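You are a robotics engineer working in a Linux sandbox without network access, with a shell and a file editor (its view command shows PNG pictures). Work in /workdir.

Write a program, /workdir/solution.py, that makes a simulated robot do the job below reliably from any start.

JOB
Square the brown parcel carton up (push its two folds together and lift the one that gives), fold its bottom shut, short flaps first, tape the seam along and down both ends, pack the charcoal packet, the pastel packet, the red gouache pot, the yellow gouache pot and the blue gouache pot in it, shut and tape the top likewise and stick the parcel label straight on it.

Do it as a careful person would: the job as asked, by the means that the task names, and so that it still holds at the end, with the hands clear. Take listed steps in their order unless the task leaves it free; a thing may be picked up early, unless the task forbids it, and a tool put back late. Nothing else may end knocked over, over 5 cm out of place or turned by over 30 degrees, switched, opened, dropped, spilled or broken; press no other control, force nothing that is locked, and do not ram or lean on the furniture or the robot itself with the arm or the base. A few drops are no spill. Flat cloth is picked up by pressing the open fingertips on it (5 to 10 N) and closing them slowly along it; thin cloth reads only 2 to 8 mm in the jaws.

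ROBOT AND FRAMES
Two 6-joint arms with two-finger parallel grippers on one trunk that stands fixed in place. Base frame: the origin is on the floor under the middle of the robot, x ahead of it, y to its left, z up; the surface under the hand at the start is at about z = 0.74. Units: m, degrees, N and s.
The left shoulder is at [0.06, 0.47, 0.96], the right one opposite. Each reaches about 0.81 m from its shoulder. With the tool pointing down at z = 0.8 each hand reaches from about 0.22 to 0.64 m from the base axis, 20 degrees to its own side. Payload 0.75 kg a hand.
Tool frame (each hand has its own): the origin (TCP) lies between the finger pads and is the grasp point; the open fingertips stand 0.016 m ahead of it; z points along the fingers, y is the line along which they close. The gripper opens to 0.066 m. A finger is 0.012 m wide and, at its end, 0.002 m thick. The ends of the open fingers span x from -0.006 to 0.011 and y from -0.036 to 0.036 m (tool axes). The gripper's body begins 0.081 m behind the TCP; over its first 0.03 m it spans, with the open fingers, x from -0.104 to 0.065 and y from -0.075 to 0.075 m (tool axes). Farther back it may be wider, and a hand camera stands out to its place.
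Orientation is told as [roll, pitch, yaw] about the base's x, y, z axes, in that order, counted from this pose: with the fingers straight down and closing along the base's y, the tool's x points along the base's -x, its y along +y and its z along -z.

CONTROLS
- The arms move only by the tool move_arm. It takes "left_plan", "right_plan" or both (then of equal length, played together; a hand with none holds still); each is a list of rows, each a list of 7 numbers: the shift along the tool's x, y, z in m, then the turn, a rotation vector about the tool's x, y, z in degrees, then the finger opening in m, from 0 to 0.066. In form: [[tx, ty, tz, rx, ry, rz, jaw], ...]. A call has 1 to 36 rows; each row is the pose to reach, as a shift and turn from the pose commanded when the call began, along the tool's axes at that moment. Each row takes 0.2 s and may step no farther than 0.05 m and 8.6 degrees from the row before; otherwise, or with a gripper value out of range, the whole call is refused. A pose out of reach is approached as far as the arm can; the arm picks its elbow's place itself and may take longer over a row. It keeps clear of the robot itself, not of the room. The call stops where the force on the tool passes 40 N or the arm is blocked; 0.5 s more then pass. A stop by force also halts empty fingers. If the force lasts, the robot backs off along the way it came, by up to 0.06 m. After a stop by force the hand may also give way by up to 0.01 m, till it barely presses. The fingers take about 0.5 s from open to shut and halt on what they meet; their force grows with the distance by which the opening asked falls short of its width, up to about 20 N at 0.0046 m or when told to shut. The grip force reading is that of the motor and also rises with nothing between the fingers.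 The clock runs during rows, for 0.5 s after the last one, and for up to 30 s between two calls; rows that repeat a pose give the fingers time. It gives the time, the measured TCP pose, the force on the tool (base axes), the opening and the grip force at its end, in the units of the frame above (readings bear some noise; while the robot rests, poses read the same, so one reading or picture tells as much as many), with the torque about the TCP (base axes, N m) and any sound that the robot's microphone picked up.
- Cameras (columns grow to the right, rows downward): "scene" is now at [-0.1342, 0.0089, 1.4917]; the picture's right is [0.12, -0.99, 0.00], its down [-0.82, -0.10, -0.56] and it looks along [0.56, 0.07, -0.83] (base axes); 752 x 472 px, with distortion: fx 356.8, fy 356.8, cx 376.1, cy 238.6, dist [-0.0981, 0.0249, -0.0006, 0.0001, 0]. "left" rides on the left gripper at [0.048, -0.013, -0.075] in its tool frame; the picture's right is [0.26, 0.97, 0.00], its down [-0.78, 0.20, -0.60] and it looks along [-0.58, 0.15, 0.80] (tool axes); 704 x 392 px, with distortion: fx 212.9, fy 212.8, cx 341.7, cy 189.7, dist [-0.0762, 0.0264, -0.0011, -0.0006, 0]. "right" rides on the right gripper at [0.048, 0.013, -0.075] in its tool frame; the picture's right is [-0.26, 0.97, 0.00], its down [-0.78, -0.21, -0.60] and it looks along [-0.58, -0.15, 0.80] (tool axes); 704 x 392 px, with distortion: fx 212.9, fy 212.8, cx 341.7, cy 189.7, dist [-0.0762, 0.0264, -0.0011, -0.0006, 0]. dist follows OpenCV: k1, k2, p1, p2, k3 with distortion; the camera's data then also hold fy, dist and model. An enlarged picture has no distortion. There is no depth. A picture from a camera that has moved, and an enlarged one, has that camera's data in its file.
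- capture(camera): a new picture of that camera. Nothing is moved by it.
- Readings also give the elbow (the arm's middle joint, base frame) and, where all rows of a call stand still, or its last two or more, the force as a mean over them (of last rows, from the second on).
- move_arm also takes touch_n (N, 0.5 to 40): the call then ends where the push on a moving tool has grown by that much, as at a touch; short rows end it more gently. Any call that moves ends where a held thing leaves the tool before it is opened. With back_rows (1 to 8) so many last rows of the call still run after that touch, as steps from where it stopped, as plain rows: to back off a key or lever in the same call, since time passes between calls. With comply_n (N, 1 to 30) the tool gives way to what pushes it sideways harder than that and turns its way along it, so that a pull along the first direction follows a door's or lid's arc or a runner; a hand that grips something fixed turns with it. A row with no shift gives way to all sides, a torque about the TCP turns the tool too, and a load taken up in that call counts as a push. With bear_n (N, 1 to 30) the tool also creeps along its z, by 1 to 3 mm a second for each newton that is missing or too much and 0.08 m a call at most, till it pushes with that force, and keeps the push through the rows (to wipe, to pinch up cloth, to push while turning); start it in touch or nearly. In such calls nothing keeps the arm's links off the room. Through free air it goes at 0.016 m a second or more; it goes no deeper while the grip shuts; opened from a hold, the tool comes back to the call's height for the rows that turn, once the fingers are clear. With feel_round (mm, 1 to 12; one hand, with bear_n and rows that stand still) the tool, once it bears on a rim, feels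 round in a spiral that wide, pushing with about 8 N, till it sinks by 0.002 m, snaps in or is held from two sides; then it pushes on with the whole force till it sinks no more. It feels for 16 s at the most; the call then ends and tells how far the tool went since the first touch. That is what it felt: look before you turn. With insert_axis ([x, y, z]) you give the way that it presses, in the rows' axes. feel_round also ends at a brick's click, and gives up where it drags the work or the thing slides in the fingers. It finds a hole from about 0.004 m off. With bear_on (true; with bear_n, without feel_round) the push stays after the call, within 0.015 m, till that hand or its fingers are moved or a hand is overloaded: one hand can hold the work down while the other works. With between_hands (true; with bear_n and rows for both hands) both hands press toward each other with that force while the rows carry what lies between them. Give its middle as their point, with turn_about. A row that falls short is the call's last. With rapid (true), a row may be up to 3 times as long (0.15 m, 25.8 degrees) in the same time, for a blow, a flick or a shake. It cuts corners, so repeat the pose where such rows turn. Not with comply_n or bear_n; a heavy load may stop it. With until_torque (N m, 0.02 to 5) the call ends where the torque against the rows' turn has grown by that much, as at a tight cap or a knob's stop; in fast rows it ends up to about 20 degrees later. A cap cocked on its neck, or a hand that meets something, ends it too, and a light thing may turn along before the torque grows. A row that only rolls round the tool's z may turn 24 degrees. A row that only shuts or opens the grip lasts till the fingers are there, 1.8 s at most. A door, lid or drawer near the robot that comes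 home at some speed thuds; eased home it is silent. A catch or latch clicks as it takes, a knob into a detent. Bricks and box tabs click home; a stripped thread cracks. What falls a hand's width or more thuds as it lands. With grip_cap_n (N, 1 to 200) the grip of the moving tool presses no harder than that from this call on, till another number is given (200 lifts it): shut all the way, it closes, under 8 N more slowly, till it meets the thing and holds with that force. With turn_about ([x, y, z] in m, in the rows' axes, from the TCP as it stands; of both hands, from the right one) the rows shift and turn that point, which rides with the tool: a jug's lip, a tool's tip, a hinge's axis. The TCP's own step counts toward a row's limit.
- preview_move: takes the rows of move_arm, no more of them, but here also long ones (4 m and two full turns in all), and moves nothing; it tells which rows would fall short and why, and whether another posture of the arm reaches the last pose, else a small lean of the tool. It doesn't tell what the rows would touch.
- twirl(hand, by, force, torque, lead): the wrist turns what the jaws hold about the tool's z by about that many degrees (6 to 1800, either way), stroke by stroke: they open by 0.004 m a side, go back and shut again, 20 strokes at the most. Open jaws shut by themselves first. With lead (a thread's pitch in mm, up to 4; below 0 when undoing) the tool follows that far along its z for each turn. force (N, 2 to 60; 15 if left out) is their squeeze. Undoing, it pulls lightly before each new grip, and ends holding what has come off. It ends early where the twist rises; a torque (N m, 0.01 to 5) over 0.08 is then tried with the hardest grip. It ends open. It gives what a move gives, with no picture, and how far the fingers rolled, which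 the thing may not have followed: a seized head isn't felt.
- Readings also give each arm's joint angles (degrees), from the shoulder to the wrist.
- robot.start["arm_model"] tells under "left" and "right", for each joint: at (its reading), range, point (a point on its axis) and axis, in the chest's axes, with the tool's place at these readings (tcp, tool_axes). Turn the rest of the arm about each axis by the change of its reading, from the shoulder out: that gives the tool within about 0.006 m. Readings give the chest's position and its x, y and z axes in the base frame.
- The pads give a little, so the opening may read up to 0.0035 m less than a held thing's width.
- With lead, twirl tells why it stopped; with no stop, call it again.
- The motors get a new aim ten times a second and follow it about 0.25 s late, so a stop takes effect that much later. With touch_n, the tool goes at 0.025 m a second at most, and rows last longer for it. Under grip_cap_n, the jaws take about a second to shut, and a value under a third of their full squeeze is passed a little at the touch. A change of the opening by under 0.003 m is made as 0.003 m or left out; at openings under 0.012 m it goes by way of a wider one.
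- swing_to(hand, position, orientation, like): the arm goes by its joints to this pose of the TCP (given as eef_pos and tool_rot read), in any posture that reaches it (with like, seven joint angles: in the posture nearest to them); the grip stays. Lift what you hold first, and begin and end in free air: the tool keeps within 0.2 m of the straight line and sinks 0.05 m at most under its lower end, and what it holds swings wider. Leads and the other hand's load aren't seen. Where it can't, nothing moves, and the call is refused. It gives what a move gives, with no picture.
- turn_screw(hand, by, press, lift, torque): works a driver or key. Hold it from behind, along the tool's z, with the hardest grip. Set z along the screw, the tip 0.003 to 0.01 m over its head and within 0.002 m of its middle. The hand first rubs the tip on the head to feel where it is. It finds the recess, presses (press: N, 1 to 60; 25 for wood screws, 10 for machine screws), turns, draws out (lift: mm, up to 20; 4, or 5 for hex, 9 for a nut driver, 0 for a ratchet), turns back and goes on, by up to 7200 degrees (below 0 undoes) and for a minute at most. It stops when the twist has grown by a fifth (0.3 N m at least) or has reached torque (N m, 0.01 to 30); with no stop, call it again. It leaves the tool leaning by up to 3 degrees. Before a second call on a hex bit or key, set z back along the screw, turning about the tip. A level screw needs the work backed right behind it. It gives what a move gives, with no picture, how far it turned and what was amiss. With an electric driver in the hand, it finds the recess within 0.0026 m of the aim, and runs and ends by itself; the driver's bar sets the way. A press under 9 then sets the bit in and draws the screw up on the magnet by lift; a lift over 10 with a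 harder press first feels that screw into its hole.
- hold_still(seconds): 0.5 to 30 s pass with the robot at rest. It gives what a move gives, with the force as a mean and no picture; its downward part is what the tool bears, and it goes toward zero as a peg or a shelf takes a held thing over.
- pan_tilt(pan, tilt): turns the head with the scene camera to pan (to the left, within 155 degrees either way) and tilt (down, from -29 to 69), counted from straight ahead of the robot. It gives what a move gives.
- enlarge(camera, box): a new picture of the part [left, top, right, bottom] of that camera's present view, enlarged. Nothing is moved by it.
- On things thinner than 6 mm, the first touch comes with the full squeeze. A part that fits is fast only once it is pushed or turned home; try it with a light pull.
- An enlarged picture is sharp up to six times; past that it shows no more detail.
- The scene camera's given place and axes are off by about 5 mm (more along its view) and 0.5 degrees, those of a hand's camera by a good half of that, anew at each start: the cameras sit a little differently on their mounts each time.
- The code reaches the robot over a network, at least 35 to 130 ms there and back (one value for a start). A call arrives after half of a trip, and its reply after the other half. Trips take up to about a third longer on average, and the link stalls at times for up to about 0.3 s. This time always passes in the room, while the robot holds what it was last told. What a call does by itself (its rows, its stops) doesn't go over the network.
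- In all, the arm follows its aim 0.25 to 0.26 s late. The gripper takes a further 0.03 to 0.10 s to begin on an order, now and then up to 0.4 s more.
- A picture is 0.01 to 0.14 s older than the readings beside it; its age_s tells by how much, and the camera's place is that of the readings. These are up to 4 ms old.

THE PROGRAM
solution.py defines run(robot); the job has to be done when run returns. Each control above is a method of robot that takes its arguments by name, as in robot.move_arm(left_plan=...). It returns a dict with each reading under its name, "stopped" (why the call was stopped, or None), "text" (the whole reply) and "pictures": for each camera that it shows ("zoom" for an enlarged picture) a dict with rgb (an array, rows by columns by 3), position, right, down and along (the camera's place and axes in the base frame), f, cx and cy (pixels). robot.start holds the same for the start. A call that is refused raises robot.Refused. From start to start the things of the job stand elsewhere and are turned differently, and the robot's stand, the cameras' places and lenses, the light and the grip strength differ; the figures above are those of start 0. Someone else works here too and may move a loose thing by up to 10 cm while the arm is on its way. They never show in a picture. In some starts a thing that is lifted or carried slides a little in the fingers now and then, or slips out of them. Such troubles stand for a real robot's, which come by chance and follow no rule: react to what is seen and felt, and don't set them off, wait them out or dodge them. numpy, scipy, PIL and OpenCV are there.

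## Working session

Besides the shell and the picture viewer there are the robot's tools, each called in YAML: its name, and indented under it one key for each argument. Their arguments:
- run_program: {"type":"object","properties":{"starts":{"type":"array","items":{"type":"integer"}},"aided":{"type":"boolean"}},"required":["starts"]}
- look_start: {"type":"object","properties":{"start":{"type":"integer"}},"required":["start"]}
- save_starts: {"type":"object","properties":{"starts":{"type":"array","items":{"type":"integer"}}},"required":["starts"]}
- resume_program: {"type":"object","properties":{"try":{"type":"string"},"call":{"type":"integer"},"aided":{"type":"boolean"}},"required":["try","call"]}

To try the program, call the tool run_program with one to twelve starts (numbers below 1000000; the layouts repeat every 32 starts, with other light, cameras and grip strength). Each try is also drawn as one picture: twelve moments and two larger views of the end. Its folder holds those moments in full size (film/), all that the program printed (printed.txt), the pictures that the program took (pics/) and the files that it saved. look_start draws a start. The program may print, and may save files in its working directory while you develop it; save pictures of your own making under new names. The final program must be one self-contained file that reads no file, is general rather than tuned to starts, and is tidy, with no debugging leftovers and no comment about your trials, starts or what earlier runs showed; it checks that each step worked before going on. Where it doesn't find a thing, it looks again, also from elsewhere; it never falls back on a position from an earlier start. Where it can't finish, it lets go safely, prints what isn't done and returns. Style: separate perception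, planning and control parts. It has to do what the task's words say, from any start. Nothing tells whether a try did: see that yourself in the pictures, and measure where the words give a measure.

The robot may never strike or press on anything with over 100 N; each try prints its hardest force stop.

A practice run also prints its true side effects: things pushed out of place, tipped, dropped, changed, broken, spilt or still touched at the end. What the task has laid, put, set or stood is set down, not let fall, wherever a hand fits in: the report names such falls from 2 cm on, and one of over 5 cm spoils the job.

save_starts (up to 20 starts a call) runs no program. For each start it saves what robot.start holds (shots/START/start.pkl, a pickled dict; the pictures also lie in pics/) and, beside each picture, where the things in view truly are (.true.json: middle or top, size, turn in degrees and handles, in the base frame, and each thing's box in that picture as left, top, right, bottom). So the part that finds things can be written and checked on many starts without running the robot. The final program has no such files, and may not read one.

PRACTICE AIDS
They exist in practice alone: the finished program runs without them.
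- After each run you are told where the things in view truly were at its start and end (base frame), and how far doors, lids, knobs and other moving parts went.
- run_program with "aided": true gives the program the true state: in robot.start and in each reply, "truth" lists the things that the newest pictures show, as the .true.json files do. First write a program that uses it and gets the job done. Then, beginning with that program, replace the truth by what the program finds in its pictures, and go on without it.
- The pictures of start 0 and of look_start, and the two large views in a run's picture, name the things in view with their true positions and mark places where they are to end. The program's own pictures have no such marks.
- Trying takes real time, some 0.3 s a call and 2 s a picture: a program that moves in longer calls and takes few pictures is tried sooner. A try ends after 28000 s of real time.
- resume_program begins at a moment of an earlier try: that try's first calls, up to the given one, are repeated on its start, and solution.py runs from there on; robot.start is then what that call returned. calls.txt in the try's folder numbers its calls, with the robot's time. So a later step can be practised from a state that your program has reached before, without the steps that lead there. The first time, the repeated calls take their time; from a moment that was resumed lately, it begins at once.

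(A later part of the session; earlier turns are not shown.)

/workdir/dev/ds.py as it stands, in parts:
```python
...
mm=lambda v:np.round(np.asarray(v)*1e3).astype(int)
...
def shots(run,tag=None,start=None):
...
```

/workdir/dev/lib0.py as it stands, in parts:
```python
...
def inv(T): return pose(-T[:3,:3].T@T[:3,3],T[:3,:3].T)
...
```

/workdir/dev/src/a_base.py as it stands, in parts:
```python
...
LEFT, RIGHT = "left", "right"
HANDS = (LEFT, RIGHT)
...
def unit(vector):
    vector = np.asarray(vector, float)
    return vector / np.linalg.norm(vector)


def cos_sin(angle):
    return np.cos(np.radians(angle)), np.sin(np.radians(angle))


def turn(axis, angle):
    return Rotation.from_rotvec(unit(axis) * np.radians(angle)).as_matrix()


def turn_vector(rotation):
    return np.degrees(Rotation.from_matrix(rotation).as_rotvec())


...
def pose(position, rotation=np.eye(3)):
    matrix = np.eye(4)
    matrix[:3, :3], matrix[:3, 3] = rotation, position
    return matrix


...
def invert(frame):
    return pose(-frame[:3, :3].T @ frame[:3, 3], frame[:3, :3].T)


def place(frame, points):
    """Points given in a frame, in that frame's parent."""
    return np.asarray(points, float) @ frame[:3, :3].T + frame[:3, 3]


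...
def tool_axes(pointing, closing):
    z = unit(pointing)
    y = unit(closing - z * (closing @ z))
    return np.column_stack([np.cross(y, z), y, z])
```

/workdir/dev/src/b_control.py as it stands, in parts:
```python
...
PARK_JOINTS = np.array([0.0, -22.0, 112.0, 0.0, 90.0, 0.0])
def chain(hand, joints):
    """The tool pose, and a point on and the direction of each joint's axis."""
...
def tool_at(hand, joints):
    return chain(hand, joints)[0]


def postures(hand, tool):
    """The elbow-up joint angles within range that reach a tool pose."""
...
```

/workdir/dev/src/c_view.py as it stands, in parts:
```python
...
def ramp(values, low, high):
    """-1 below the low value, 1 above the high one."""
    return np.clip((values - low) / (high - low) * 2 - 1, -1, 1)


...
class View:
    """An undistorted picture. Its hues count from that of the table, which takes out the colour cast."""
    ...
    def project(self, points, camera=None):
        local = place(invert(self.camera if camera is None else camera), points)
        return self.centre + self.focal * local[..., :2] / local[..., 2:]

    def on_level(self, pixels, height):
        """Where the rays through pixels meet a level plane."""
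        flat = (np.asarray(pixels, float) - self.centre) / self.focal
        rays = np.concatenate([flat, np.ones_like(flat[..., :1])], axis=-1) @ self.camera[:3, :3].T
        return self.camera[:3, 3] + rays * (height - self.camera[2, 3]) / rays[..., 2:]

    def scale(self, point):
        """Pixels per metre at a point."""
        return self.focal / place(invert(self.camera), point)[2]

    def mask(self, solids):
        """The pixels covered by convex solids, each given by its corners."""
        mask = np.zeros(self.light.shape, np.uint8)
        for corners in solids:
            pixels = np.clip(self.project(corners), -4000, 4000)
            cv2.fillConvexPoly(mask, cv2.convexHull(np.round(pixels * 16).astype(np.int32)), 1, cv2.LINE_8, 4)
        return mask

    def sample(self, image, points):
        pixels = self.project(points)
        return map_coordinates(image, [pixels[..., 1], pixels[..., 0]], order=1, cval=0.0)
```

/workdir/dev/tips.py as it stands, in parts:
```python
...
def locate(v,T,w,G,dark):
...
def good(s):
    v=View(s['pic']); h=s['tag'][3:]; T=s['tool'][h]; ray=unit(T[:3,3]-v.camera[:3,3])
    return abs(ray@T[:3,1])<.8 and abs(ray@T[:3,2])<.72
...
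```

View /workdir/dev/a.png

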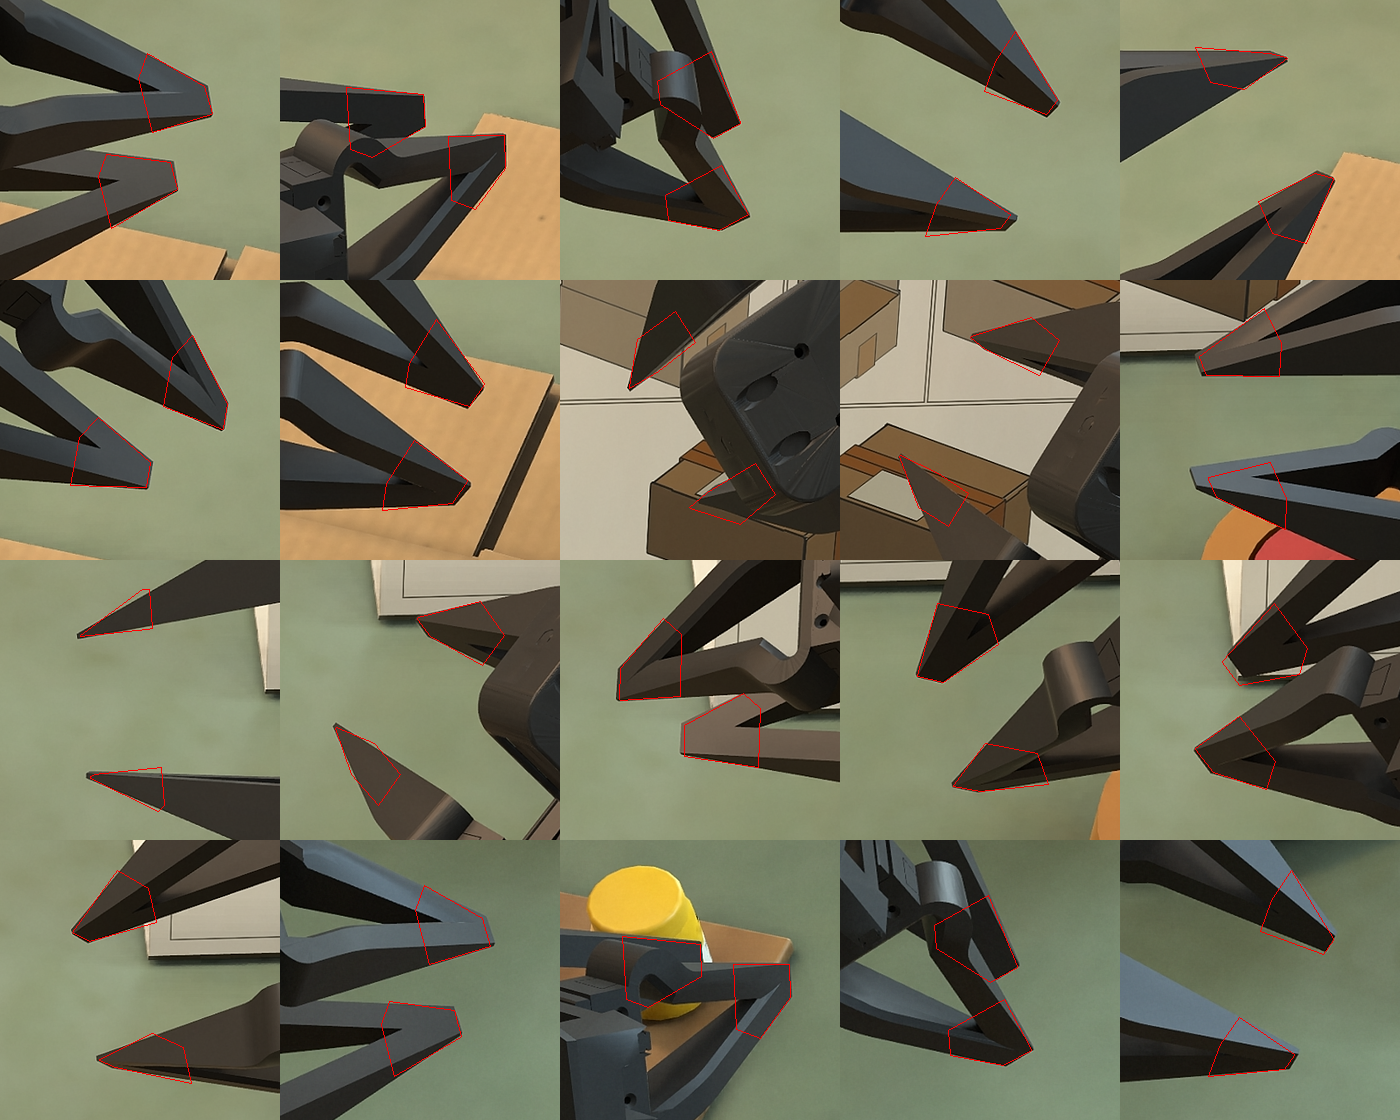

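```bash
cd /workdir && cat > dev/tips2.py <<'E'
__name__='x'
exec(open('/workdir/dev/tips.py').read())
G=np.array([-5.,5.5,0.3,1.5,16,-10.5,9.5,0.4,11.5])
def hue(st,run):
    v=View(shots(run,'flat',st)[0]['pic']); P=np.array([[x,y,.74] for x in np.arange(.55,.66,.02) for y in np.arange(-.05,.25,.02)])
    return np.median(v.sample(v.red,P)),np.median(v.sample(v.yellow,P))
def darkness(v):
    g=v.rgb[...,1]; lo,hi=np.percentile(g,[5,75]); return np.maximum(ramp(-g,-(lo+.7*(hi-lo)),-(lo+.3*(hi-lo))),ramp(-v.yellow,.06,.2)).astype(np.float32)
SIG=np.array([1.2,.8,.8,2,2,2])
def torque(hand,q):
    tool,points,axes=chain(hand,q); shoulder,elbow,wrist=points[::2]
    lever=lambda p:-np.cross(axes,p-points)[:,2]
    return 0.8*lever((shoulder+elbow)/2)*[1,1,0,0,0,0]+.7*lever((elbow+wrist)/2)*[1,1,1,0,0,0]+lever(.55*wrist+.45*tool[:3,3])
mount=lambda c:pose(c[:3]/1e3,Rotation.from_rotvec(np.radians(c[3:])).as_matrix())
obs={}
for st in(5,9,13):
    th=hue(st,44); O=[]
    for s in shots(44,'tip',st):
        if not good(s): continue
        v=View(s['pic'],table_hue=th); h=s['tag'][3:]; T=s['tool'][h]; w=s['width'][h]; l=locate(v,T,w,G,darkness(v))
        for sg,o in zip((-1,1),l):
            p=np.array([0,sg*w/2,.012])
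            if o[2]>.66: O.append((h,s['q'],T,p,v,v.project(place(T,p))+o[:2],v.scale(T[:3,3])/1e3))
    obs[st]=O
def res(x,O,g=np.zeros(9)):
    o=[]
    for h,q,T,p,v,px,sc in O:
        dq=x[6:12] if h==LEFT else x[12:18]
        o.append((v.project(place(tool_at(h,q+dq+g[3:]*torque(h,q))@invert(tool_at(h,q))@T,p+g[:3]/1e3*[1,np.sign(p[1]),1]),v.told@mount(x[:6]))-px)/sc)
    return np.r_[np.ravel(o)/.7,x[:6]/[3,3,5,.35,.35,.35],x[6:12]/SIG,x[12:]/SIG]
for st,O in obs.items():
    r=least_squares(res,np.zeros(18),args=(O,),loss='soft_l1'); e=r.fun[:-18].reshape(-1,2)*.7; sd=np.sqrt(np.diag(np.linalg.inv(r.jac.T@r.jac)))
    print(st,len(O),'rms',e.std(0).round(2),'max',abs(e).max().round(1),'\n cam',r.x[:6].round(1),'L',r.x[6:12].round(1),'R',r.x[12:].round(1),'\n sd ',sd[:6].round(1),sd[6:12].round(1),sd[12:].round(1))
r=least_squares(lambda x:np.r_[np.concatenate([res(x[18*i:18*i+18],O,x[54:]) for i,O in enumerate(obs.values())]),x[54:]/10],np.zeros(63),loss='soft_l1')
print(r.x[:54].reshape(3,18).round(1),r.x[54:].round(2),r.cost)
E
python3 dev/tips2.py
```

```text
5 23 rms [1.18 1.62] max 3.5 
 cam [ 0.1 -1.8 -6.2  0.2  0.3  0. ] L [ 1.3  0.3  0.2 -2.9 -3.3 -0.4] R [-1.2  0.3 -0.4  2.1 -0.  -6.5] 
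 sd  [2.5 3.2 3.9 0.3 0.2 0.3] [0.3 0.4 0.5 0.3 0.4 1.4] [0.4 0.5 0.3 0.3 0.2 1.8]
9 26 rms [0.63 1.66] max 3.8 
 cam [ 0.1 -5.9  4.  -0.8 -0.6  0.5] L [-0.7 -0.1  0.1  2.6 -0.9  1.7] R [ 0.4  1.3  0.6 -2.4 -3.5 -1.9] 
 sd  [2.4 5.5 3.4 0.4 0.2 0.3] [0.3 0.4 0.5 0.3 0.4 1.5] [0.4 0.5 0.3 0.2 0.2 1.3]
13 29 rms [1.23 1.94] max 5.9 
 cam [ 2.5 -2.8  2.8 -0.1  0.1 -0.3] L [-0.5  0.3 -0.2  0.4  0.7  2.3] R [-1.2  0.9 -0.4  3.  -1.6 -2.2] 
 sd  [2.8 3.2 3.2 0.3 0.2 0.3] [0.3 0.5 0.5 0.3 0.4 1.4] [0.3 0.5 0.4 0.2 0.2 1.4]
[[-0.5 -0.6 -6.   0.1  0.2  0.1  1.3  0.1  0.4 -3.1 -2.5 -1.4 -0.4 -0.3 -0.   1.8 -0.  -0.9]
 [ 1.8 -2.4  6.5 -0.6 -0.9  0.3 -0.8 -0.1 -0.1  2.5 -0.   0.1  1.3 -0.   0.9 -3.  -3.3 -0.8]
 [ 0.6  0.6  1.4 -0.1  0.1 -0.3 -0.5  0.2 -0.   0.3  1.3  0.7 -0.4  0.2 -0.1  2.6 -1.6  0.5]] [ 2.91  0.2  -1.28 -0.    0.05 -0.09  2.72  0.55  0.  ] 45.123873353248165
```

```bash
cd /workdir
cat > dev/design.py <<'E'
exec(open('/workdir/dev/ds.py').read())
v=View(shots(44,'flat',13)[0]['pic']); print(v.camera[:3,3])
mount=lambda c:pose(c[:3]/1e3,Rotation.from_rotvec(np.radians(c[3:])).as_matrix())
SIG=np.r_[[3.5,3.5,6,.4,.4,.4],[1,.8,.8,2.5,2.5,2],[1,.8,.8,2.5,2.5,2]]
HULL=np.array([[x,y,z] for x in(-.104,.065) for y in(-.075,.075) for z in(-.081,-.15)])
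def jac(f): f0=f(np.zeros(18)); return np.array([(f(e*.01)-f0)/.01 for e in np.eye(18)]).T
def off(x,h): return x[6:12] if h==LEFT else x[12:]
def J(q): return jac(lambda x:np.concatenate([np.ravel(v.project(place(tool_at(h,q+off(x,h)),[[.003,s*.033,.012] for s in(-1,1)]),v.told@mount(x[:6])))/v.scale(tool_at(h,q)[:3,3])*1e3 for h in HANDS]))/.8
rng=np.random.default_rng(0); C=[]
while len(C)<500:
    P=rng.uniform([.24,-.14,.80],[.56,.14,1.15]); az=rng.uniform(-150,0); e=rng.uniform(-10,90)
    T=pose(P,tool_axes(np.r_[cos_sin(az),0]*cos_sin(e)[0]-Z*cos_sin(e)[1],np.cross(Z,np.r_[cos_sin(az),0]))@turn(Z,rng.uniform(-180,180)))
    ray=unit(P-v.camera[:3,3]); g=v.on_level(v.project(P),.74)
    if abs(ray@T[:3,1])>.66 or abs(ray@T[:3,2])>.55 or not(.30<g[0]<.56 and abs(g[1])<.13) or place(T,HULL)[:,2].min()<.85 or place(T,HULL)[:,0].max()>.56: continue
    hm=v.mask([place(T,HULL)]); 
    if v.sample(hm.astype(float),place(T,[[0,s*.033,-.02] for s in(-1,1)])).any(): continue
    for q in postures(LEFT,T):
        if q[2]>50 and q[4]>25 and abs(q[3])<125 and abs(q[5])<165: C.append(np.round(q))
Js=[J(q) for q in C]
# targets: hand error against what the camera reports, in working postures
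Tg=[]
def aim(P,az,e,roll): d=np.r_[cos_sin(az),0]; return pose(P,tool_axes(d*cos_sin(e)[0]-Z*cos_sin(e)[1],np.cross(Z,d))@turn(Z,roll))
W=[(LEFT,aim([.4,.4,.77],-30,90,0)),(LEFT,aim([.52,.5,.77],0,90,60)),(LEFT,aim([.47,.22,.75],-90,60,0)),(RIGHT,aim([.47,-.2,.75],90,40,90)),(LEFT,aim([.36,0,.93],-60,70,0)),(RIGHT,aim([.3,-.3,.77],0,90,0)),(RIGHT,aim([.36,-.45,.81],0,30,90)),(RIGHT,aim([.36,-.05,1.0],60,70,0))]
for h,T in W:
    q=max(postures(h,T),key=lambda q:q[4]); px=v.project(T[:3,3])
    def f(x):
        v.camera=v.told@mount(x[:6]); g=v.on_level(px,T[2,3]); v.camera=v.told; t=tool_at(h,q+off(x,h)); return np.r_[(t[:3,3]-g)*1e3,turn_vector(T[:3,:3].T@t[:3,:3])*2]
    Tg.append(jac(f))
touch=np.array([Tg[2][2],Tg[3][2]])/.8
def score(H): S=np.linalg.inv(H); return np.array([np.sqrt(np.diag(t@S@t.T)) for t in Tg])
H=np.diag(1/SIG**2); print(score(H).round(1)[:3]); H=H+touch.T@touch; pick=[]
for n in range(10):
    i=min(range(len(C)),key=lambda i:(score(H+Js[i].T@Js[i])**2).sum()+1e3*any(abs(C[i]-C[j]).max()<25 for j in pick)); pick.append(i); H=H+Js[i].T@Js[i]
    if n in(5,7,9): print(n+1,'with touch',score(H)[:,:3].round(1).ravel(),score(H)[:,3:].max()/2); print('  without',score(H-touch.T@touch)[:,:3].round(1).ravel())
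Q=np.array([C[i] for i in pick]).astype(int)
order=[int(np.abs(Q-PARK_JOINTS).max(1).argmin())]
best=min((p for p in itertools.permutations(range(8))),key=lambda p:np.abs(np.diff(np.vstack([PARK_JOINTS,Q[list(p)],PARK_JOINTS]),axis=0)).max(1).sum())
for i in best: print(Q[i].tolist(),mm(tool_at(LEFT,Q[i])[:3,3]))
E
python3 dev/design.py; sed -n '/^def touch/,/^def /p;/^def vee/,/^def /p' dev/lib1.py | head -40
```

```text
[-0.134  0.     1.491]
[[14.5 12.2  5.4  3.3  5.3  6. ]
 [15.6 14.9  7.2  5.2  4.2  5.5]
 [15.  12.2  7.9  5.3  3.5  5.9]]
6 with touch [1.3 1.  0.5 1.7 1.4 0.7 1.  0.7 0.7 1.  0.8 0.7 0.8 0.3 0.9 1.  0.8 0.5 1.3 1.3 0.5 0.9 0.4 0.8] 0.5508704549408853
  without [1.5 1.2 1.3 2.  1.6 1.7 1.4 0.9 1.7 1.4 0.9 1.7 1.5 0.3 1.9 1.3 0.9 1.1 1.6 1.5 1.2 1.7 0.4 1.7]
8 with touch [1.1 0.8 0.5 1.5 1.1 0.7 0.8 0.6 0.7 0.8 0.6 0.7 0.7 0.3 0.8 0.8 0.7 0.4 1.2 1.2 0.5 0.8 0.3 0.8] 0.48732355193969673
  without [1.3 0.9 1.  1.7 1.2 1.3 1.1 0.7 1.3 1.1 0.7 1.3 1.2 0.3 1.5 1.1 0.8 0.8 1.4 1.3 0.9 1.4 0.3 1.4]
10 with touch [0.9 0.8 0.5 1.3 1.1 0.6 0.8 0.6 0.6 0.8 0.6 0.6 0.7 0.3 0.8 0.7 0.6 0.4 1.  1.1 0.5 0.8 0.3 0.7] 0.4579993197262377
  without [1.1 0.9 0.8 1.4 1.2 1.1 1.  0.7 1.1 1.  0.7 1.1 1.  0.3 1.3 0.9 0.7 0.7 1.1 1.2 0.8 1.2 0.3 1.2]
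[91, 24, 119, -107, 80, -99] [241  43 977]
[37, 41, 75, 25, 69, -149] [413 105 832]
[34, 43, 75, 73, 108, -99] [317  77 978]
[43, 19, 121, 93, 33, -138] [322  77 869]
[56, 26, 78, 56, 51, -79] [ 276  -81 1016]
[56, 2, 100, 47, 42, 24] [ 253    9 1075]
[59, 33, 78, 51, 53, 100] [247 -83 934]
[40, 36, 79, 26, 70, 74] [380  94 859]
def vee(d,elev,side=1):
    """tool along d pitched down by elev, jaws closing in the vertical plane; side=+1: tool +y is the upper finger"""
    z=unit(d)*np.cos(np.radians(elev))-Z*np.sin(np.radians(elev)); return axes(z,y=side*(Z+1e-3*unit(d)))
def pt(P,R,loc): return pose(np.asarray(P)-R@np.asarray(loc,float),R)
def touch(P,n,R,jaw):
    """fingertips' middle over P, nearest fingertip corner on the plane (P, outward normal n)"""
    C=np.array([[x,y,0] for x in(-.0085,.0085) for y in(-jaw/2-.003,jaw/2+.003)])@R.T
    return tip(P-n*(C@n).min(),R)
def onflap(H,d,phi,r,R,jaw,deep=0):
```

```bash
cd /workdir && sed -i 's/if q\[2\]>50 and q\[4\]>25/if q[0]<62 and place(T,HULL)[place(T,HULL)[:,0]<.22][:,2].min(initial=1)>.89 and q[2]>55 and q[4]>25/' dev/design.py && cat >> dev/design.py <<'E'
for a,b in zip([PARK_JOINTS]+[Q[i] for i in best],[Q[i] for i in best]+[PARK_JOINTS]):
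    Ts=[tool_at(LEFT,q) for q in np.linspace(a,b,20)]; print(mm(min(place(T,HULL)[:,2].min() for T in Ts)),mm(min(T[2,3] for T in Ts)),mm(max(place(T,np.r_[HULL,[[0,0,.016]]])[:,0].max() for T in Ts)),end=' | ')
E
python3 dev/design.py | tail -15; echo; n=$(grep -n '^def vee' dev/lib1.py | cut -d: -f1); sed -n "$((n-12)),\$p" dev/lib1.py | grep -v '^ *"""' ; for r in 017 020 021 023; do echo "--- $r"; sed -n '/^def run/,$p' runs/${r}_start3/solution.py; done
```

```text
6 with touch [1.2 1.  0.5 1.7 1.5 0.7 0.9 0.8 0.7 0.9 0.9 0.7 0.8 0.3 0.9 0.9 0.8 0.5 1.4 1.4 0.6 1.  0.3 0.9] 0.6023486339712198
  without [1.5 1.2 1.3 2.  1.7 1.7 1.4 1.  1.8 1.3 1.  1.9 1.6 0.3 1.9 1.3 1.  1.1 1.6 1.5 1.3 1.9 0.4 1.8]
8 with touch [1.1 0.9 0.5 1.5 1.3 0.7 0.9 0.6 0.7 0.8 0.7 0.7 0.8 0.3 0.8 0.8 0.8 0.4 1.1 1.2 0.5 0.9 0.3 0.8] 0.5326795025620809
  without [1.3 1.1 1.  1.7 1.5 1.3 1.2 0.8 1.4 1.1 0.8 1.4 1.4 0.3 1.5 1.1 0.9 0.8 1.3 1.3 1.  1.5 0.4 1.4]
10 with touch [1.  0.8 0.5 1.4 1.1 0.6 0.8 0.6 0.6 0.7 0.6 0.7 0.8 0.3 0.8 0.8 0.7 0.4 1.  1.1 0.5 0.8 0.3 0.7] 0.4597753758161721
  without [1.2 0.9 0.8 1.5 1.2 1.1 1.  0.7 1.1 1.  0.7 1.1 1.2 0.3 1.3 1.  0.8 0.7 1.2 1.2 0.8 1.3 0.3 1.2]
[37, 41, 75, 25, 69, -149] [413 105 832]
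[53, 34, 61, 61, 83, -159] [ 242  -60 1051]
[33, 34, 112, 94, 92, -144] [281  89 940]
[58, 40, 67, 47, 68, -79] [242 -77 921]
[31, 33, 90, 65, 61, -9] [412  73 901]
[52, 36, 83, 86, 26, 45] [386 -89 929]
[40, 19, 115, 78, 39, 58] [336  78 889]
[48, 24, 77, 21, 83, 19] [315  81 966]
867 832 560 | 867 832 525 | 862 940 443 | 861 908 429 | 868 901 552 | 852 901 554 | 850 889 492 | 853 889 480 | 999 966 512 | 
    try: f(b)
    except Exception: print(traceback.format_exc()[-900:])
    finally: b.save()
def gunH(beta): return pose([-.044,-.0155,-.006],rot(Y,-beta)@DOWN@rot(Z,180))
def use(P,d,psi,beta=40):
    a=np.cross(Z,d); h=np.cos(np.radians(psi))*d+np.sin(np.radians(psi))*Z; R=np.column_stack([-h,np.cross(a,-h),a])
    return pose(np.array(P)-R@[.1415,-.0505,0],R)@gunH(beta)
def gt(b,beta=40):
    t=b.truth().get('red tape gun')
    if t is None: return
    P=b.meas('right')@inv(gunH(beta))
    print('   gun t%d'%(t['tilt']),'err c',((np.array(t['centre'])-P[:3,3])*1e3).round(),'h',((np.array(t['handles'][0])-(P@[-.094,-.016,0,1])[:3])*1e3).round())
def vee(d,elev,side=1):
    z=unit(d)*np.cos(np.radians(elev))-Z*np.sin(np.radians(elev)); return axes(z,y=side*(Z+1e-3*unit(d)))
def pt(P,R,loc): return pose(np.asarray(P)-R@np.asarray(loc,float),R)
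def cs(a): return np.cos(np.radians(a)),np.sin(np.radians(a))
def check(h,Ts,like=None):
    out=[]
    for q in ik_all(h,Ts[0]):
        if not((q>=LO).all() and (q<=HI).all()): continue
        Q=[q]
        for A,B in zip(Ts[:-1],Ts[1:]):
            for s in np.linspace(0,1,6)[1:]:
                n=ik(h,blend(A,B,s),Q[-1]) if Q[-1] is not None else None
                Q.append(n)
        if any(x is None for x in Q): out.append((1e3,q,None)); continue
        Q=np.array(Q); out.append((abs(np.diff(Q,axis=0)).max() if len(Q)>1 else 0,q,Q))
    return sorted(out,key=lambda o:o[0])
def wallhand(F,sgn,tilt,pre,half=.124,da=0.,flip=False,ax=0):
    n=sgn*F[:3,ax]; v=F[:3,1-ax]; c,s=cs(tilt); z=-(c*n+s*v); x=-(c*v-s*n)
    R=axes(z,x=-x if flip else x)
    return tip(F[:3,3]+n*(half-pre+.0085*abs(s))+da*F[:3,2],R)
def start(b,h,Ts,pre=None):
    c=check(h,Ts); assert c and c[0][0]<25,(h,[(x[0],x[1]) for x in c])
    good=[x for x in c if x[0]<max(12,c[0][0]+3)]; q=min(good,key=lambda x:abs(x[1]-b.q(h)).sum())[1]
    return b.swing(h,Ts[0],like=q)
def mv(b,W,**k): return b.go(left=[w[0] for w in W],right=[w[1] for w in W],**k)
def start2(b,W):
    start(b,'left',[w[0] for w in W]); start(b,'right',[w[1] for w in W])
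K=['wall','carton']
def frame(yaw,r):
    u=np.array([*cs(yaw),0]); a=np.cross(Z,u); c,s=cs(r); return u,c*a-s*Z,c*Z+s*a
def grab(c,u,a,w,e,dw,bend=0,back=0,depth=.062):
    o=[]
    for s in(-1,1):
        f=-cs(bend)[0]*a+cs(bend)[1]*s*u; z=-cs(e)[0]*f-cs(e)[1]*w
        o.append(pose(c-.047*a+s*.122*u+depth*f+dw*w-back*z,axes(z,y=np.cross(w,-f))))
    return o
def box(b):
    T=b.truth(); l,r=(np.array(T['carton %s wall'%s]['centre']) for s in('left','right')); u=unit((r-l)*[1,1,0])
    return (l+r)/2,u,np.cross(Z,u)
def yawof(u): return np.degrees(np.arctan2(u[1],u[0]))
KF=['wall','carton','flap']
def touch(P,n,R,jaw):
    C=np.array([[x,y,0] for x in(-.0085,.0085) for y in(-jaw/2-.003,jaw/2+.003)])@R.T
    return tip(P-n*(C@n).min(),R)
def onflap(H,d,phi,r,R,jaw,deep=0):
    c,s=cs(phi); n=s*Z-c*d; return touch(H+r*(s*d+c*Z)+(.002-deep)*n,n,R,jaw)
def gunfit(b):
    t=b.truth()['red tape gun']; M=b.meas('right'); G=M@inv(gunH(50)); c=np.array(t['centre']); h=np.array(t['handles'][0])
    R=Rot.align_vectors([h-c,G[:3,1]],[[-.094,-.016,0],Y],weights=[np.inf,1])[0].as_matrix()
    return pose(c,R)
def roller(b): return (gunfit(b)@[.1415,-.0505,0,1])[:3]
def useG(P,d,psi,GH): return use(P,d,psi,0)@inv(gunH(0))@GH
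def box(b):
    T=b.truth(); t=T['carton']; u=np.array([*cs(t['yaw']),0]); f=np.array(t['centre'])
    if 'carton back wall' in T: c=(f+T['carton back wall']['centre'])/2
    else: c=np.r_[T['carton inside top']['centre'][:2],f[2]]
    u=u if u[0]-u[1]>0 else -u
    return c,u,np.cross(Z,u)
def rep(b,tag):
    cc,uu,aa=box(b); r=roller(b)-cc-.053*Z; F=gunfit(b); e=b.meas('right')[:3,3]-b.want['right'][:3,3]; mm=lambda r:(np.array([r@uu,r@aa,r[2]])*1e3).round().astype(int)
    print(b.n,tag,'roller',mm(r),'h',round(np.degrees(np.arctan2(-F[2,0],F[:3,0]@uu))),'e',mm(e),'box',(cc*1e3).round().astype(int),round(yawof(uu)),'q3',round(b.q('right')[2]),b.last.get('heard',''),'S' if b.last['stopped'] else '')
--- 017
def run(robot): run_safe(robot,main)
--- 020
def run(robot): run_safe(robot,main,(17,10))
--- 021
def run(robot): run_safe(robot,main,(20,13))
--- 023
def run(robot): run_safe(robot,main,(22,31))
```

```bash
cd /workdir && grep -n -A3 '^def tip\|^def aim' dev/lib1.py | grep -v '"""'; for r in 017 020 021 022 023; do echo "--- $r"; sed -n '/^def main/,/^def run(/p' runs/${r}_start3/solution.py | head -n -1; done; cut -c1-150 runs/017_start3/out.txt | head -30
```

```text
74:def tip(P,R):
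76-    return pose(np.asarray(P)-R@[.0025,0,.016],R)
77-def run_safe(robot,f,resume=None):
--- 017
def main(b):
    t=b.truth()['carton']; C=np.array(t['centre']); C[2]=.74; u=np.array([*cs(t['yaw']),0]); A=C-.12*u; M=C+.12*u
    off=dict(left=0,right=0)
    def sl(th): return .15*(1-cs(th)[0])*u
    def right(th,pre=0.):
        c,s=cs(th); e=np.interp(th,[10,60],[75,45]); R=vee(-u,e); w=c*u+s*Z; H=M+sl(th)+off['right']*u+.004*Z
        return pt(H+.17*w-.001*Z-pre*unit(.24*u+.17*w),R,[.0025,-.033,.016])
    def left(th,pre=0.):
        e=np.interp(th,[40,88],[80,43]); R=aim(u,e); h=.003+.015*cs(e)[0]
        return pt(A+sl(th)+h*Z+u*(off['left']+pre+np.interp(th,[30,55,90],[0,.001,-.004])),R,[-.006,0,.016])
    b.swing('left',shift(left(2,-.015),.05*Z)); b.swing('right',shift(right(2,-.012),.05*Z),like=np.array([41,34,103,39,33,4]))
    b.go(left=left(2,-.015),right=right(2,-.012),step=.015,hold=1)
    b.go(left=left(2,.014),right=right(2,.012),step=.01,hold=1); b.show('pre'); tr(b,keys=K)
    assert (b.meas('right')-b.want['right'])[1,3]<-.005
    off.update(left=(b.meas('left')-left(2))[:3,3]@u,right=(b.meas('right')-right(2))[:3,3]@u); print(off)
    pre=lambda a:np.interp(a,[35,90],[.011,.007])
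    for ths in ([2,5,8,12],[16,20,25,30],[35,40,45,50],[55,60,65,70],[75,80,85,90]):
        b.go(left=[left(a,pre(a)) for a in ths],right=[right(a,pre(a)) for a in ths]); b.show('th%d'%ths[-1]); tr(b,keys=K)
    b.zoom('scene',[250,120,510,320])
    ths=range(85,44,-5); pre=lambda a:np.interp(a,[50,90],[0,.007])
    b.go(left=[left(a,pre(a)) for a in ths],right=[right(a,pre(a)) for a in ths]); tr(b,keys=K)
    b.go(left=shift(b.want['left'],-.02*u+.02*Z),right=shift(b.want['right'],.03*u+.02*Z)); tr(b,keys=K)
    b.zoom('scene',[250,120,510,320])
--- 020
def main(b):
    t=dict(yaw=-85); C=np.array([.348,.133,0]); C[2]=.74; u=np.array([*cs(t['yaw']),0]); A=C-.12*u; M=C+.12*u
    off=dict(left=0,right=0)
    def sl(th): return .15*(1-cs(th)[0])*u
    def right(th,pre=0.):
        c,s=cs(th); e=np.interp(th,[10,60],[75,45]); R=vee(-u,e); w=c*u+s*Z; H=M+sl(th)+off['right']*u+.004*Z
        return pt(H+.17*w-.001*Z-pre*unit(.24*u+.17*w),R,[.0025,-.033,.016])
    def left(th,pre=0.):
        e=np.interp(th,[40,88],[80,43]); R=aim(u,e); h=.003+.015*cs(e)[0]
        return pt(A+sl(th)+h*Z+u*(off['left']+pre+np.interp(th,[30,55,90],[0,.001,-.004])),R,[-.006,0,.016])
    lr=np.array([.0025,-.033,.016,1]); ll=np.array([-.006,0,.016,1]); P0=(b.meas('right')@lr)[:3]; L0=(b.meas('left')@ll)[:3]; print(P0,L0)
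    H=M+sl(90)+.004*Z; print(H)
    def both(th,pre):
        c,s=cs(th-90); Bp=H+.17*Z; Ap=H+.24*(-c*u+s*Z)+.013*Z-.004*u; d=unit(Bp-Ap)
        return pt(Ap+pre*d,aim(u,np.interp(th,[90,120],[43,25])),ll[:3]),pt(Bp-pre*d,vee(-u,np.interp(th,[90,140],[45,25])),lr[:3])
    def go(ths,pre=.005):
        W=[both(a,pre) for a in ths]; b.go(left=[w[0] for w in W],right=[w[1] for w in W],step=.015); b.show('th%d'%ths[-1]); tr(b,keys=K)
    go([95,100,105]); go([110,115,120]); go([125,130,135]); go([140,145])
    b.call('hold_still',seconds=5); tr(b,keys=K); b.zoom('scene',[230,100,510,320])
    go(range(140,109,-5),.003); go(range(105,89,-5),.001)
    b.go(left=shift(b.want['left'],-.04*u+.02*Z),right=shift(b.want['right'],.05*u+.02*Z),step=.01); tr(b,keys=K)
    b.call('hold_still',seconds=3); tr(b,keys=K); b.zoom('scene',[230,100,510,320])
--- 021
def main(b):
    t=dict(yaw=-85); C=np.array([.348,.133,0]); C[2]=.74; u=np.array([*cs(t['yaw']),0]); A=C-.12*u; M=C+.12*u
    off=dict(left=0,right=0)
    def sl(th): return .15*(1-cs(th)[0])*u
    def right(th,pre=0.):
        c,s=cs(th); e=np.interp(th,[10,60],[75,45]); R=vee(-u,e); w=c*u+s*Z; H=M+sl(th)+off['right']*u+.004*Z
        return pt(H+.17*w-.001*Z-pre*unit(.24*u+.17*w),R,[.0025,-.033,.016])
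    def left(th,pre=0.):
        e=np.interp(th,[40,88],[80,43]); R=aim(u,e); h=.003+.015*cs(e)[0]
        return pt(A+sl(th)+h*Z+u*(off['left']+pre+np.interp(th,[30,55,90],[0,.001,-.004])),R,[-.006,0,.016])
    lr=np.array([.0025,-.033,.016,1]); ll=np.array([-.006,0,.016,1])
    H=M+sl(90)+.004*Z
    def both(th,pre):
        c,s=cs(th-90); Bp=H+.17*Z; Ap=H+.24*(-c*u+s*Z)+.013*Z-.004*u; d=unit(Bp-Ap)
        return pt(Ap+pre*d,aim(u,np.interp(th,[90,120],[43,25])),ll[:3]),pt(Bp-pre*d,vee(-u,np.interp(th,[90,140],[45,25])),lr[:3])
    def go(ths,pre=.005):
        W=[both(a,pre) for a in ths]; b.go(left=[w[0] for w in W],right=[w[1] for w in W],step=.015); tr(b,keys=K)
    b.call('hold_still',seconds=30); tr(b,keys=K)
    go(range(130,109,-5),.003); go(range(105,84,-5),.001)
    b.go(left=shift(b.want['left'],-.04*u+.04*Z),right=shift(b.want['right'],.05*u+.01*Z),step=.01); b.zoom('scene',[230,100,510,320]); tr(b,keys=K)
    T=b.truth(); t=T['carton']; u=np.array([*cs(t['yaw']),0]); th=T['carton left wall']['now']
    c=np.array(t['centre'])+.002*Z+.085*(cs(th)[0]*u+cs(th)[1]*Z)
    F=pose(c,np.column_stack([u,Z,np.cross(u,Z)]))   # z of frame -> bottom flaps
    def hands(F,tilt,pre): return wallhand(F,-1,tilt,pre),wallhand(F,1,tilt,pre)
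    def mv(W,**k): b.go(left=[w[0] for w in W],right=[w[1] for w in W],**k)
    l,r=hands(F,30,-.03); b.go(left=l,jaw=dict(left=.056,right=.056)); b.swing('right',shift(r,.07*Z)); b.go(right=r); b.show('ready')
    mv([hands(F,30,.008)],step=.012); b.show('squeeze'); tr(b,keys=K)
    def G(s):
        R=rot(Z,(-65-t['yaw'])*s)@rot(u,ROLL*90*s)@F[:3,:3]; return pose(np.array([.37,.04,.92]),R)
    ROLL=1 if (rot(u,90)@F[:3,2])[2]>0 else -1
    mv([hands(shift(F,.05*Z),25,.008),hands(G(0),15,.008)],step=.02); b.show('lift'); tr(b,keys=K)
    mv([hands(G(s),15-30*s,.008) for s in np.linspace(0,1,10)[1:]],step=.02); b.show('rolled'); tr(b,keys=K)
    b.zoom('scene',[230,60,510,320])
    E=G(1); E[2,3]=.74+.135-.002
    mv([hands(E,-15,.008)],step=.012); b.show('down'); tr(b,keys=K)
    mv([hands(E,-15,-.03)],step=.012); b.zoom('scene',[230,60,510,320]); tr(b)
--- 022
def main(b):
    T=b.truth(); t=T['carton']; u=np.array([*cs(t['yaw']),0]); th=T['carton left wall']['now']; a=np.cross(Z,u)
    w=cs(th)[0]*u+cs(th)[1]*Z; c=np.array(t['centre'])+.002*Z+.085*w
    def grab(P,u,a,w,e,back=0):
        z=cs(e)[0]*a-cs(e)[1]*w; R=axes(z,y=np.cross(w,a))
        return [pose(P+s*.122*u-back*z,R) for s in(-1,1)]
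    P=c-.108*a; G=np.array([.37,.03,.74+.245]); u2=np.array([*cs(-75),0]); a2=np.cross(Z,u2)
    W0=[grab(P+.06*Z,u,a,w,50,.09),grab(P,u,a,w,50,.07),grab(P,u,a,w,50)]
    W1=[grab(P+.08*Z+.02*a,u,a,Z,50),grab(P+.16*Z+.06*a,u,a,Z,50),grab(G+.035*Z,u2,a2,Z,50),grab(G+.035*Z,u2,a2,Z,72)]
    W2=[grab(G-.001*Z,u2,a2,Z,72)]
    b.go(left=shift(b.want['left'],.17*Z),right=shift(b.want['right'],.05*Z))
    start2(b,W0+W1+W2); mv(b,W0[1:],jaw=dict(left=.05,right=.05)); b.show('at'); b.zoom('scene',[230,100,510,340])
    b.go(jaw=dict(left=0,right=0),hold=6,grip_cap_n=6); b.show('pinch'); tr(b,keys=K)
    mv(b,W1[:3],step=.02,hold=2); b.show('up'); tr(b,keys=K); b.zoom('scene',[230,60,510,320])
    mv(b,W1[3:],hold=2); tr(b,keys=K)
    mv(b,W2,step=.012); b.show('down'); tr(b,keys=K)
    b.go(jaw=dict(left=.04,right=.04),hold=3); mv(b,[grab(G,u2,a2,Z,72,.06)]); b.zoom('scene',[230,60,510,320]); tr(b)
    for n,t in b.truth().items():
        if 'carton' in n: print(n,{k:t[k] for k in t if k in('centre','pivot','yaw','size')})
--- 023
def main(b):
    c,u,a=box(b); y0=yawof(u); e0,dw,bend=15,.03,10; g=np.array([.35,0,.876]); m=np.array([.45,0.02,.93])
    b.go(left=shift(b.want['left'],[-.1,.05,.03]),right=shift(b.want['right'],[-.1,-.05,.03]))
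    W0=[grab(c+.04*Z,*frame(y0,0),e0,dw,0,.09),grab(c,*frame(y0,0),e0,dw,0,.06),grab(c,*frame(y0,0),e0,dw)]
    W1=[grab(c+.05*Z,*frame(y0,0),e0,dw),grab(m,*frame(-90,0),e0,dw,bend),grab((m+g)/2+.025*Z,*frame(-90,45),e0,dw,bend),grab(g+.03*Z,*frame(-90,90),e0,dw,bend)]
    W2=[grab(g,*frame(-90,90),e0,dw,bend)]
    start2(b,W0+W1+W2); mv(b,W0[1:],jaw=dict(left=.05,right=.05)); b.show('at')
    b.go(jaw=dict(left=0,right=0),hold=6,grip_cap_n=8); b.show('pinch')
    mv(b,W1,step=.02,turn=4,hold=2); b.show('up'); tr(b,keys=K); b.zoom('scene',[230,60,510,320])
    mv(b,W2,step=.012); b.show('down'); tr(b,keys=K)
    b.go(jaw=dict(left=.05,right=.05),hold=3); mv(b,[grab(g,*frame(-90,90),e0,dw,bend,.05)]); b.zoom('scene',[230,60,510,320]); tr(b)
    c,u,a=box(b); y0=yawof(u); g=np.array([.35,-.03,.877]); print(c,y0)
    W0=[grab(c,*frame(y0,90),-15,0,0,.06),grab(c,*frame(y0,90),-15,0)]
    W1=[grab(c+.02*Z,*frame(y0,90),-15,0),grab(g+.02*Z,*frame(-45,90),-15,0),grab(g-.001*Z,*frame(-45,90),-15,0)]
    mv(b,W0); b.go(jaw=dict(left=0,right=0),hold=6); mv(b,W1,step=.015,turn=4); b.show('turned')
    b.go(jaw=dict(left=.05,right=.05),hold=3); mv(b,[grab(g,*frame(-45,90),-15,0,0,.06)]); b.zoom('scene',[230,60,510,320]); tr(b)
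[4] pre l p=[0.338 0.258 0.759] e=[-1 10 -1] r=[1 1 1] F=[-10  20  10] w=65.8 g=0 q=[ 33  23 125  16  28 -66] 
[4] pre r p=[ 0.375 -0.125  0.772] e=[ 2 -9  0] r=[-1  0  0] F=[-12 -20   8] w=66.1 g=1 q=[43 34 99 18 39 24] 
   T: bw=178 carton [0.348, 0.132, 0.742] y-85 t0 lw=2 rw=2
{'left': np.float64(0.0035548467325266188), 'right': np.float64(-0.002717555190106579)}
[5] th12 l p=[0.339 0.255 0.759] e=[ 0 11 -1] r=[1 1 1] F=[-9 20 11] w=65.8 g=0 q=[ 34  24 124  16  28 -64] 
[5] th12 r p=[ 0.376 -0.126  0.796] e=[  4 -12  -6] r=[-2  0  0] F=[10 -1 -5] w=66.1 g=0 q=[42 32 99 18 42 25] 
   T: bw=170 carton [0.349, 0.129, 0.742] y-84 t0 lw=9 rw=9
STOP stopped in row 4 (left hand): the force on the tool passed its limit at 40 N (the readings are from after the stop); the commanded pose is now th
[6] th30 l p=[0.341 0.246 0.759] e=[0 0 0] r=[0 0 0] F=[ 5 -6  0] w=65.8 g=0 q=[ 35  24 123  14  29 -62] S
[6] th30 r p=[ 0.379 -0.13   0.842] e=[0 0 0] r=[0 0 0] F=[ -8 -10   2] w=66.1 g=0 q=[ 39  24 103  29  43  14] S
   T: bw=159 carton [0.351, 0.12, 0.745] y-84 t2 lw=20 rw=20
[7] th50 l p=[0.348 0.204 0.764] e=[5 9 3] r=[0 0 2] F=[3 8 3] w=66.1 g=0 q=[ 36  26 121  32  25 -75] 
[7] th50 r p=[ 0.38  -0.119  0.919] e=[ 8  2 16] r=[ 1 -2  0] F=[ 7 -2  7] w=66.1 g=0 q=[ 34  16 106  50  45  -3] 
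   T: bw=120 carton [0.358, 0.075, 0.745] y-84 t1 lw=59 rw=59
[8] th70 l p=[0.351 0.16  0.766] e=[6 3 5] r=[0 0 1] F=[2 0 2] w=66.1 g=0 q=[  36   29  122   78   25 -120] 
[8] th70 r p=[ 0.376 -0.118  0.944] e=[ 3  3 10] r=[ 1 -1  0] F=[-1 -3 -3] w=65.8 g=0 q=[ 33  14 107  56  49  -8] 
   T: bw=99 carton [0.358, 0.024, 0.747] y-83 t2 lw=80 rw=80
[9] th90 l p=[0.358 0.12  0.765] e=[8 8 5] r=[0 0 2] F=[-6 16  5] w=66.1 g=0 q=[  36   35  120  107   34 -146] 
[9] th90 r p=[ 0.376 -0.116  0.948] e=[4 0 5] r=[ 0 -1  0] F=[ 0 -9 -4] w=66.1 g=0 q=[ 33  14 106  54  49  -5] 
   T: bw=84 carton [0.362, -0.019, 0.748] y-84 t3 lw=95 rw=95
   T: bw=130 carton [0.353, 0.087, 0.742] y-84 t0 lw=49 rw=49
   T: bw=151 carton [0.353, 0.087, 0.742] y-84 t0 lw=28 rw=28
```

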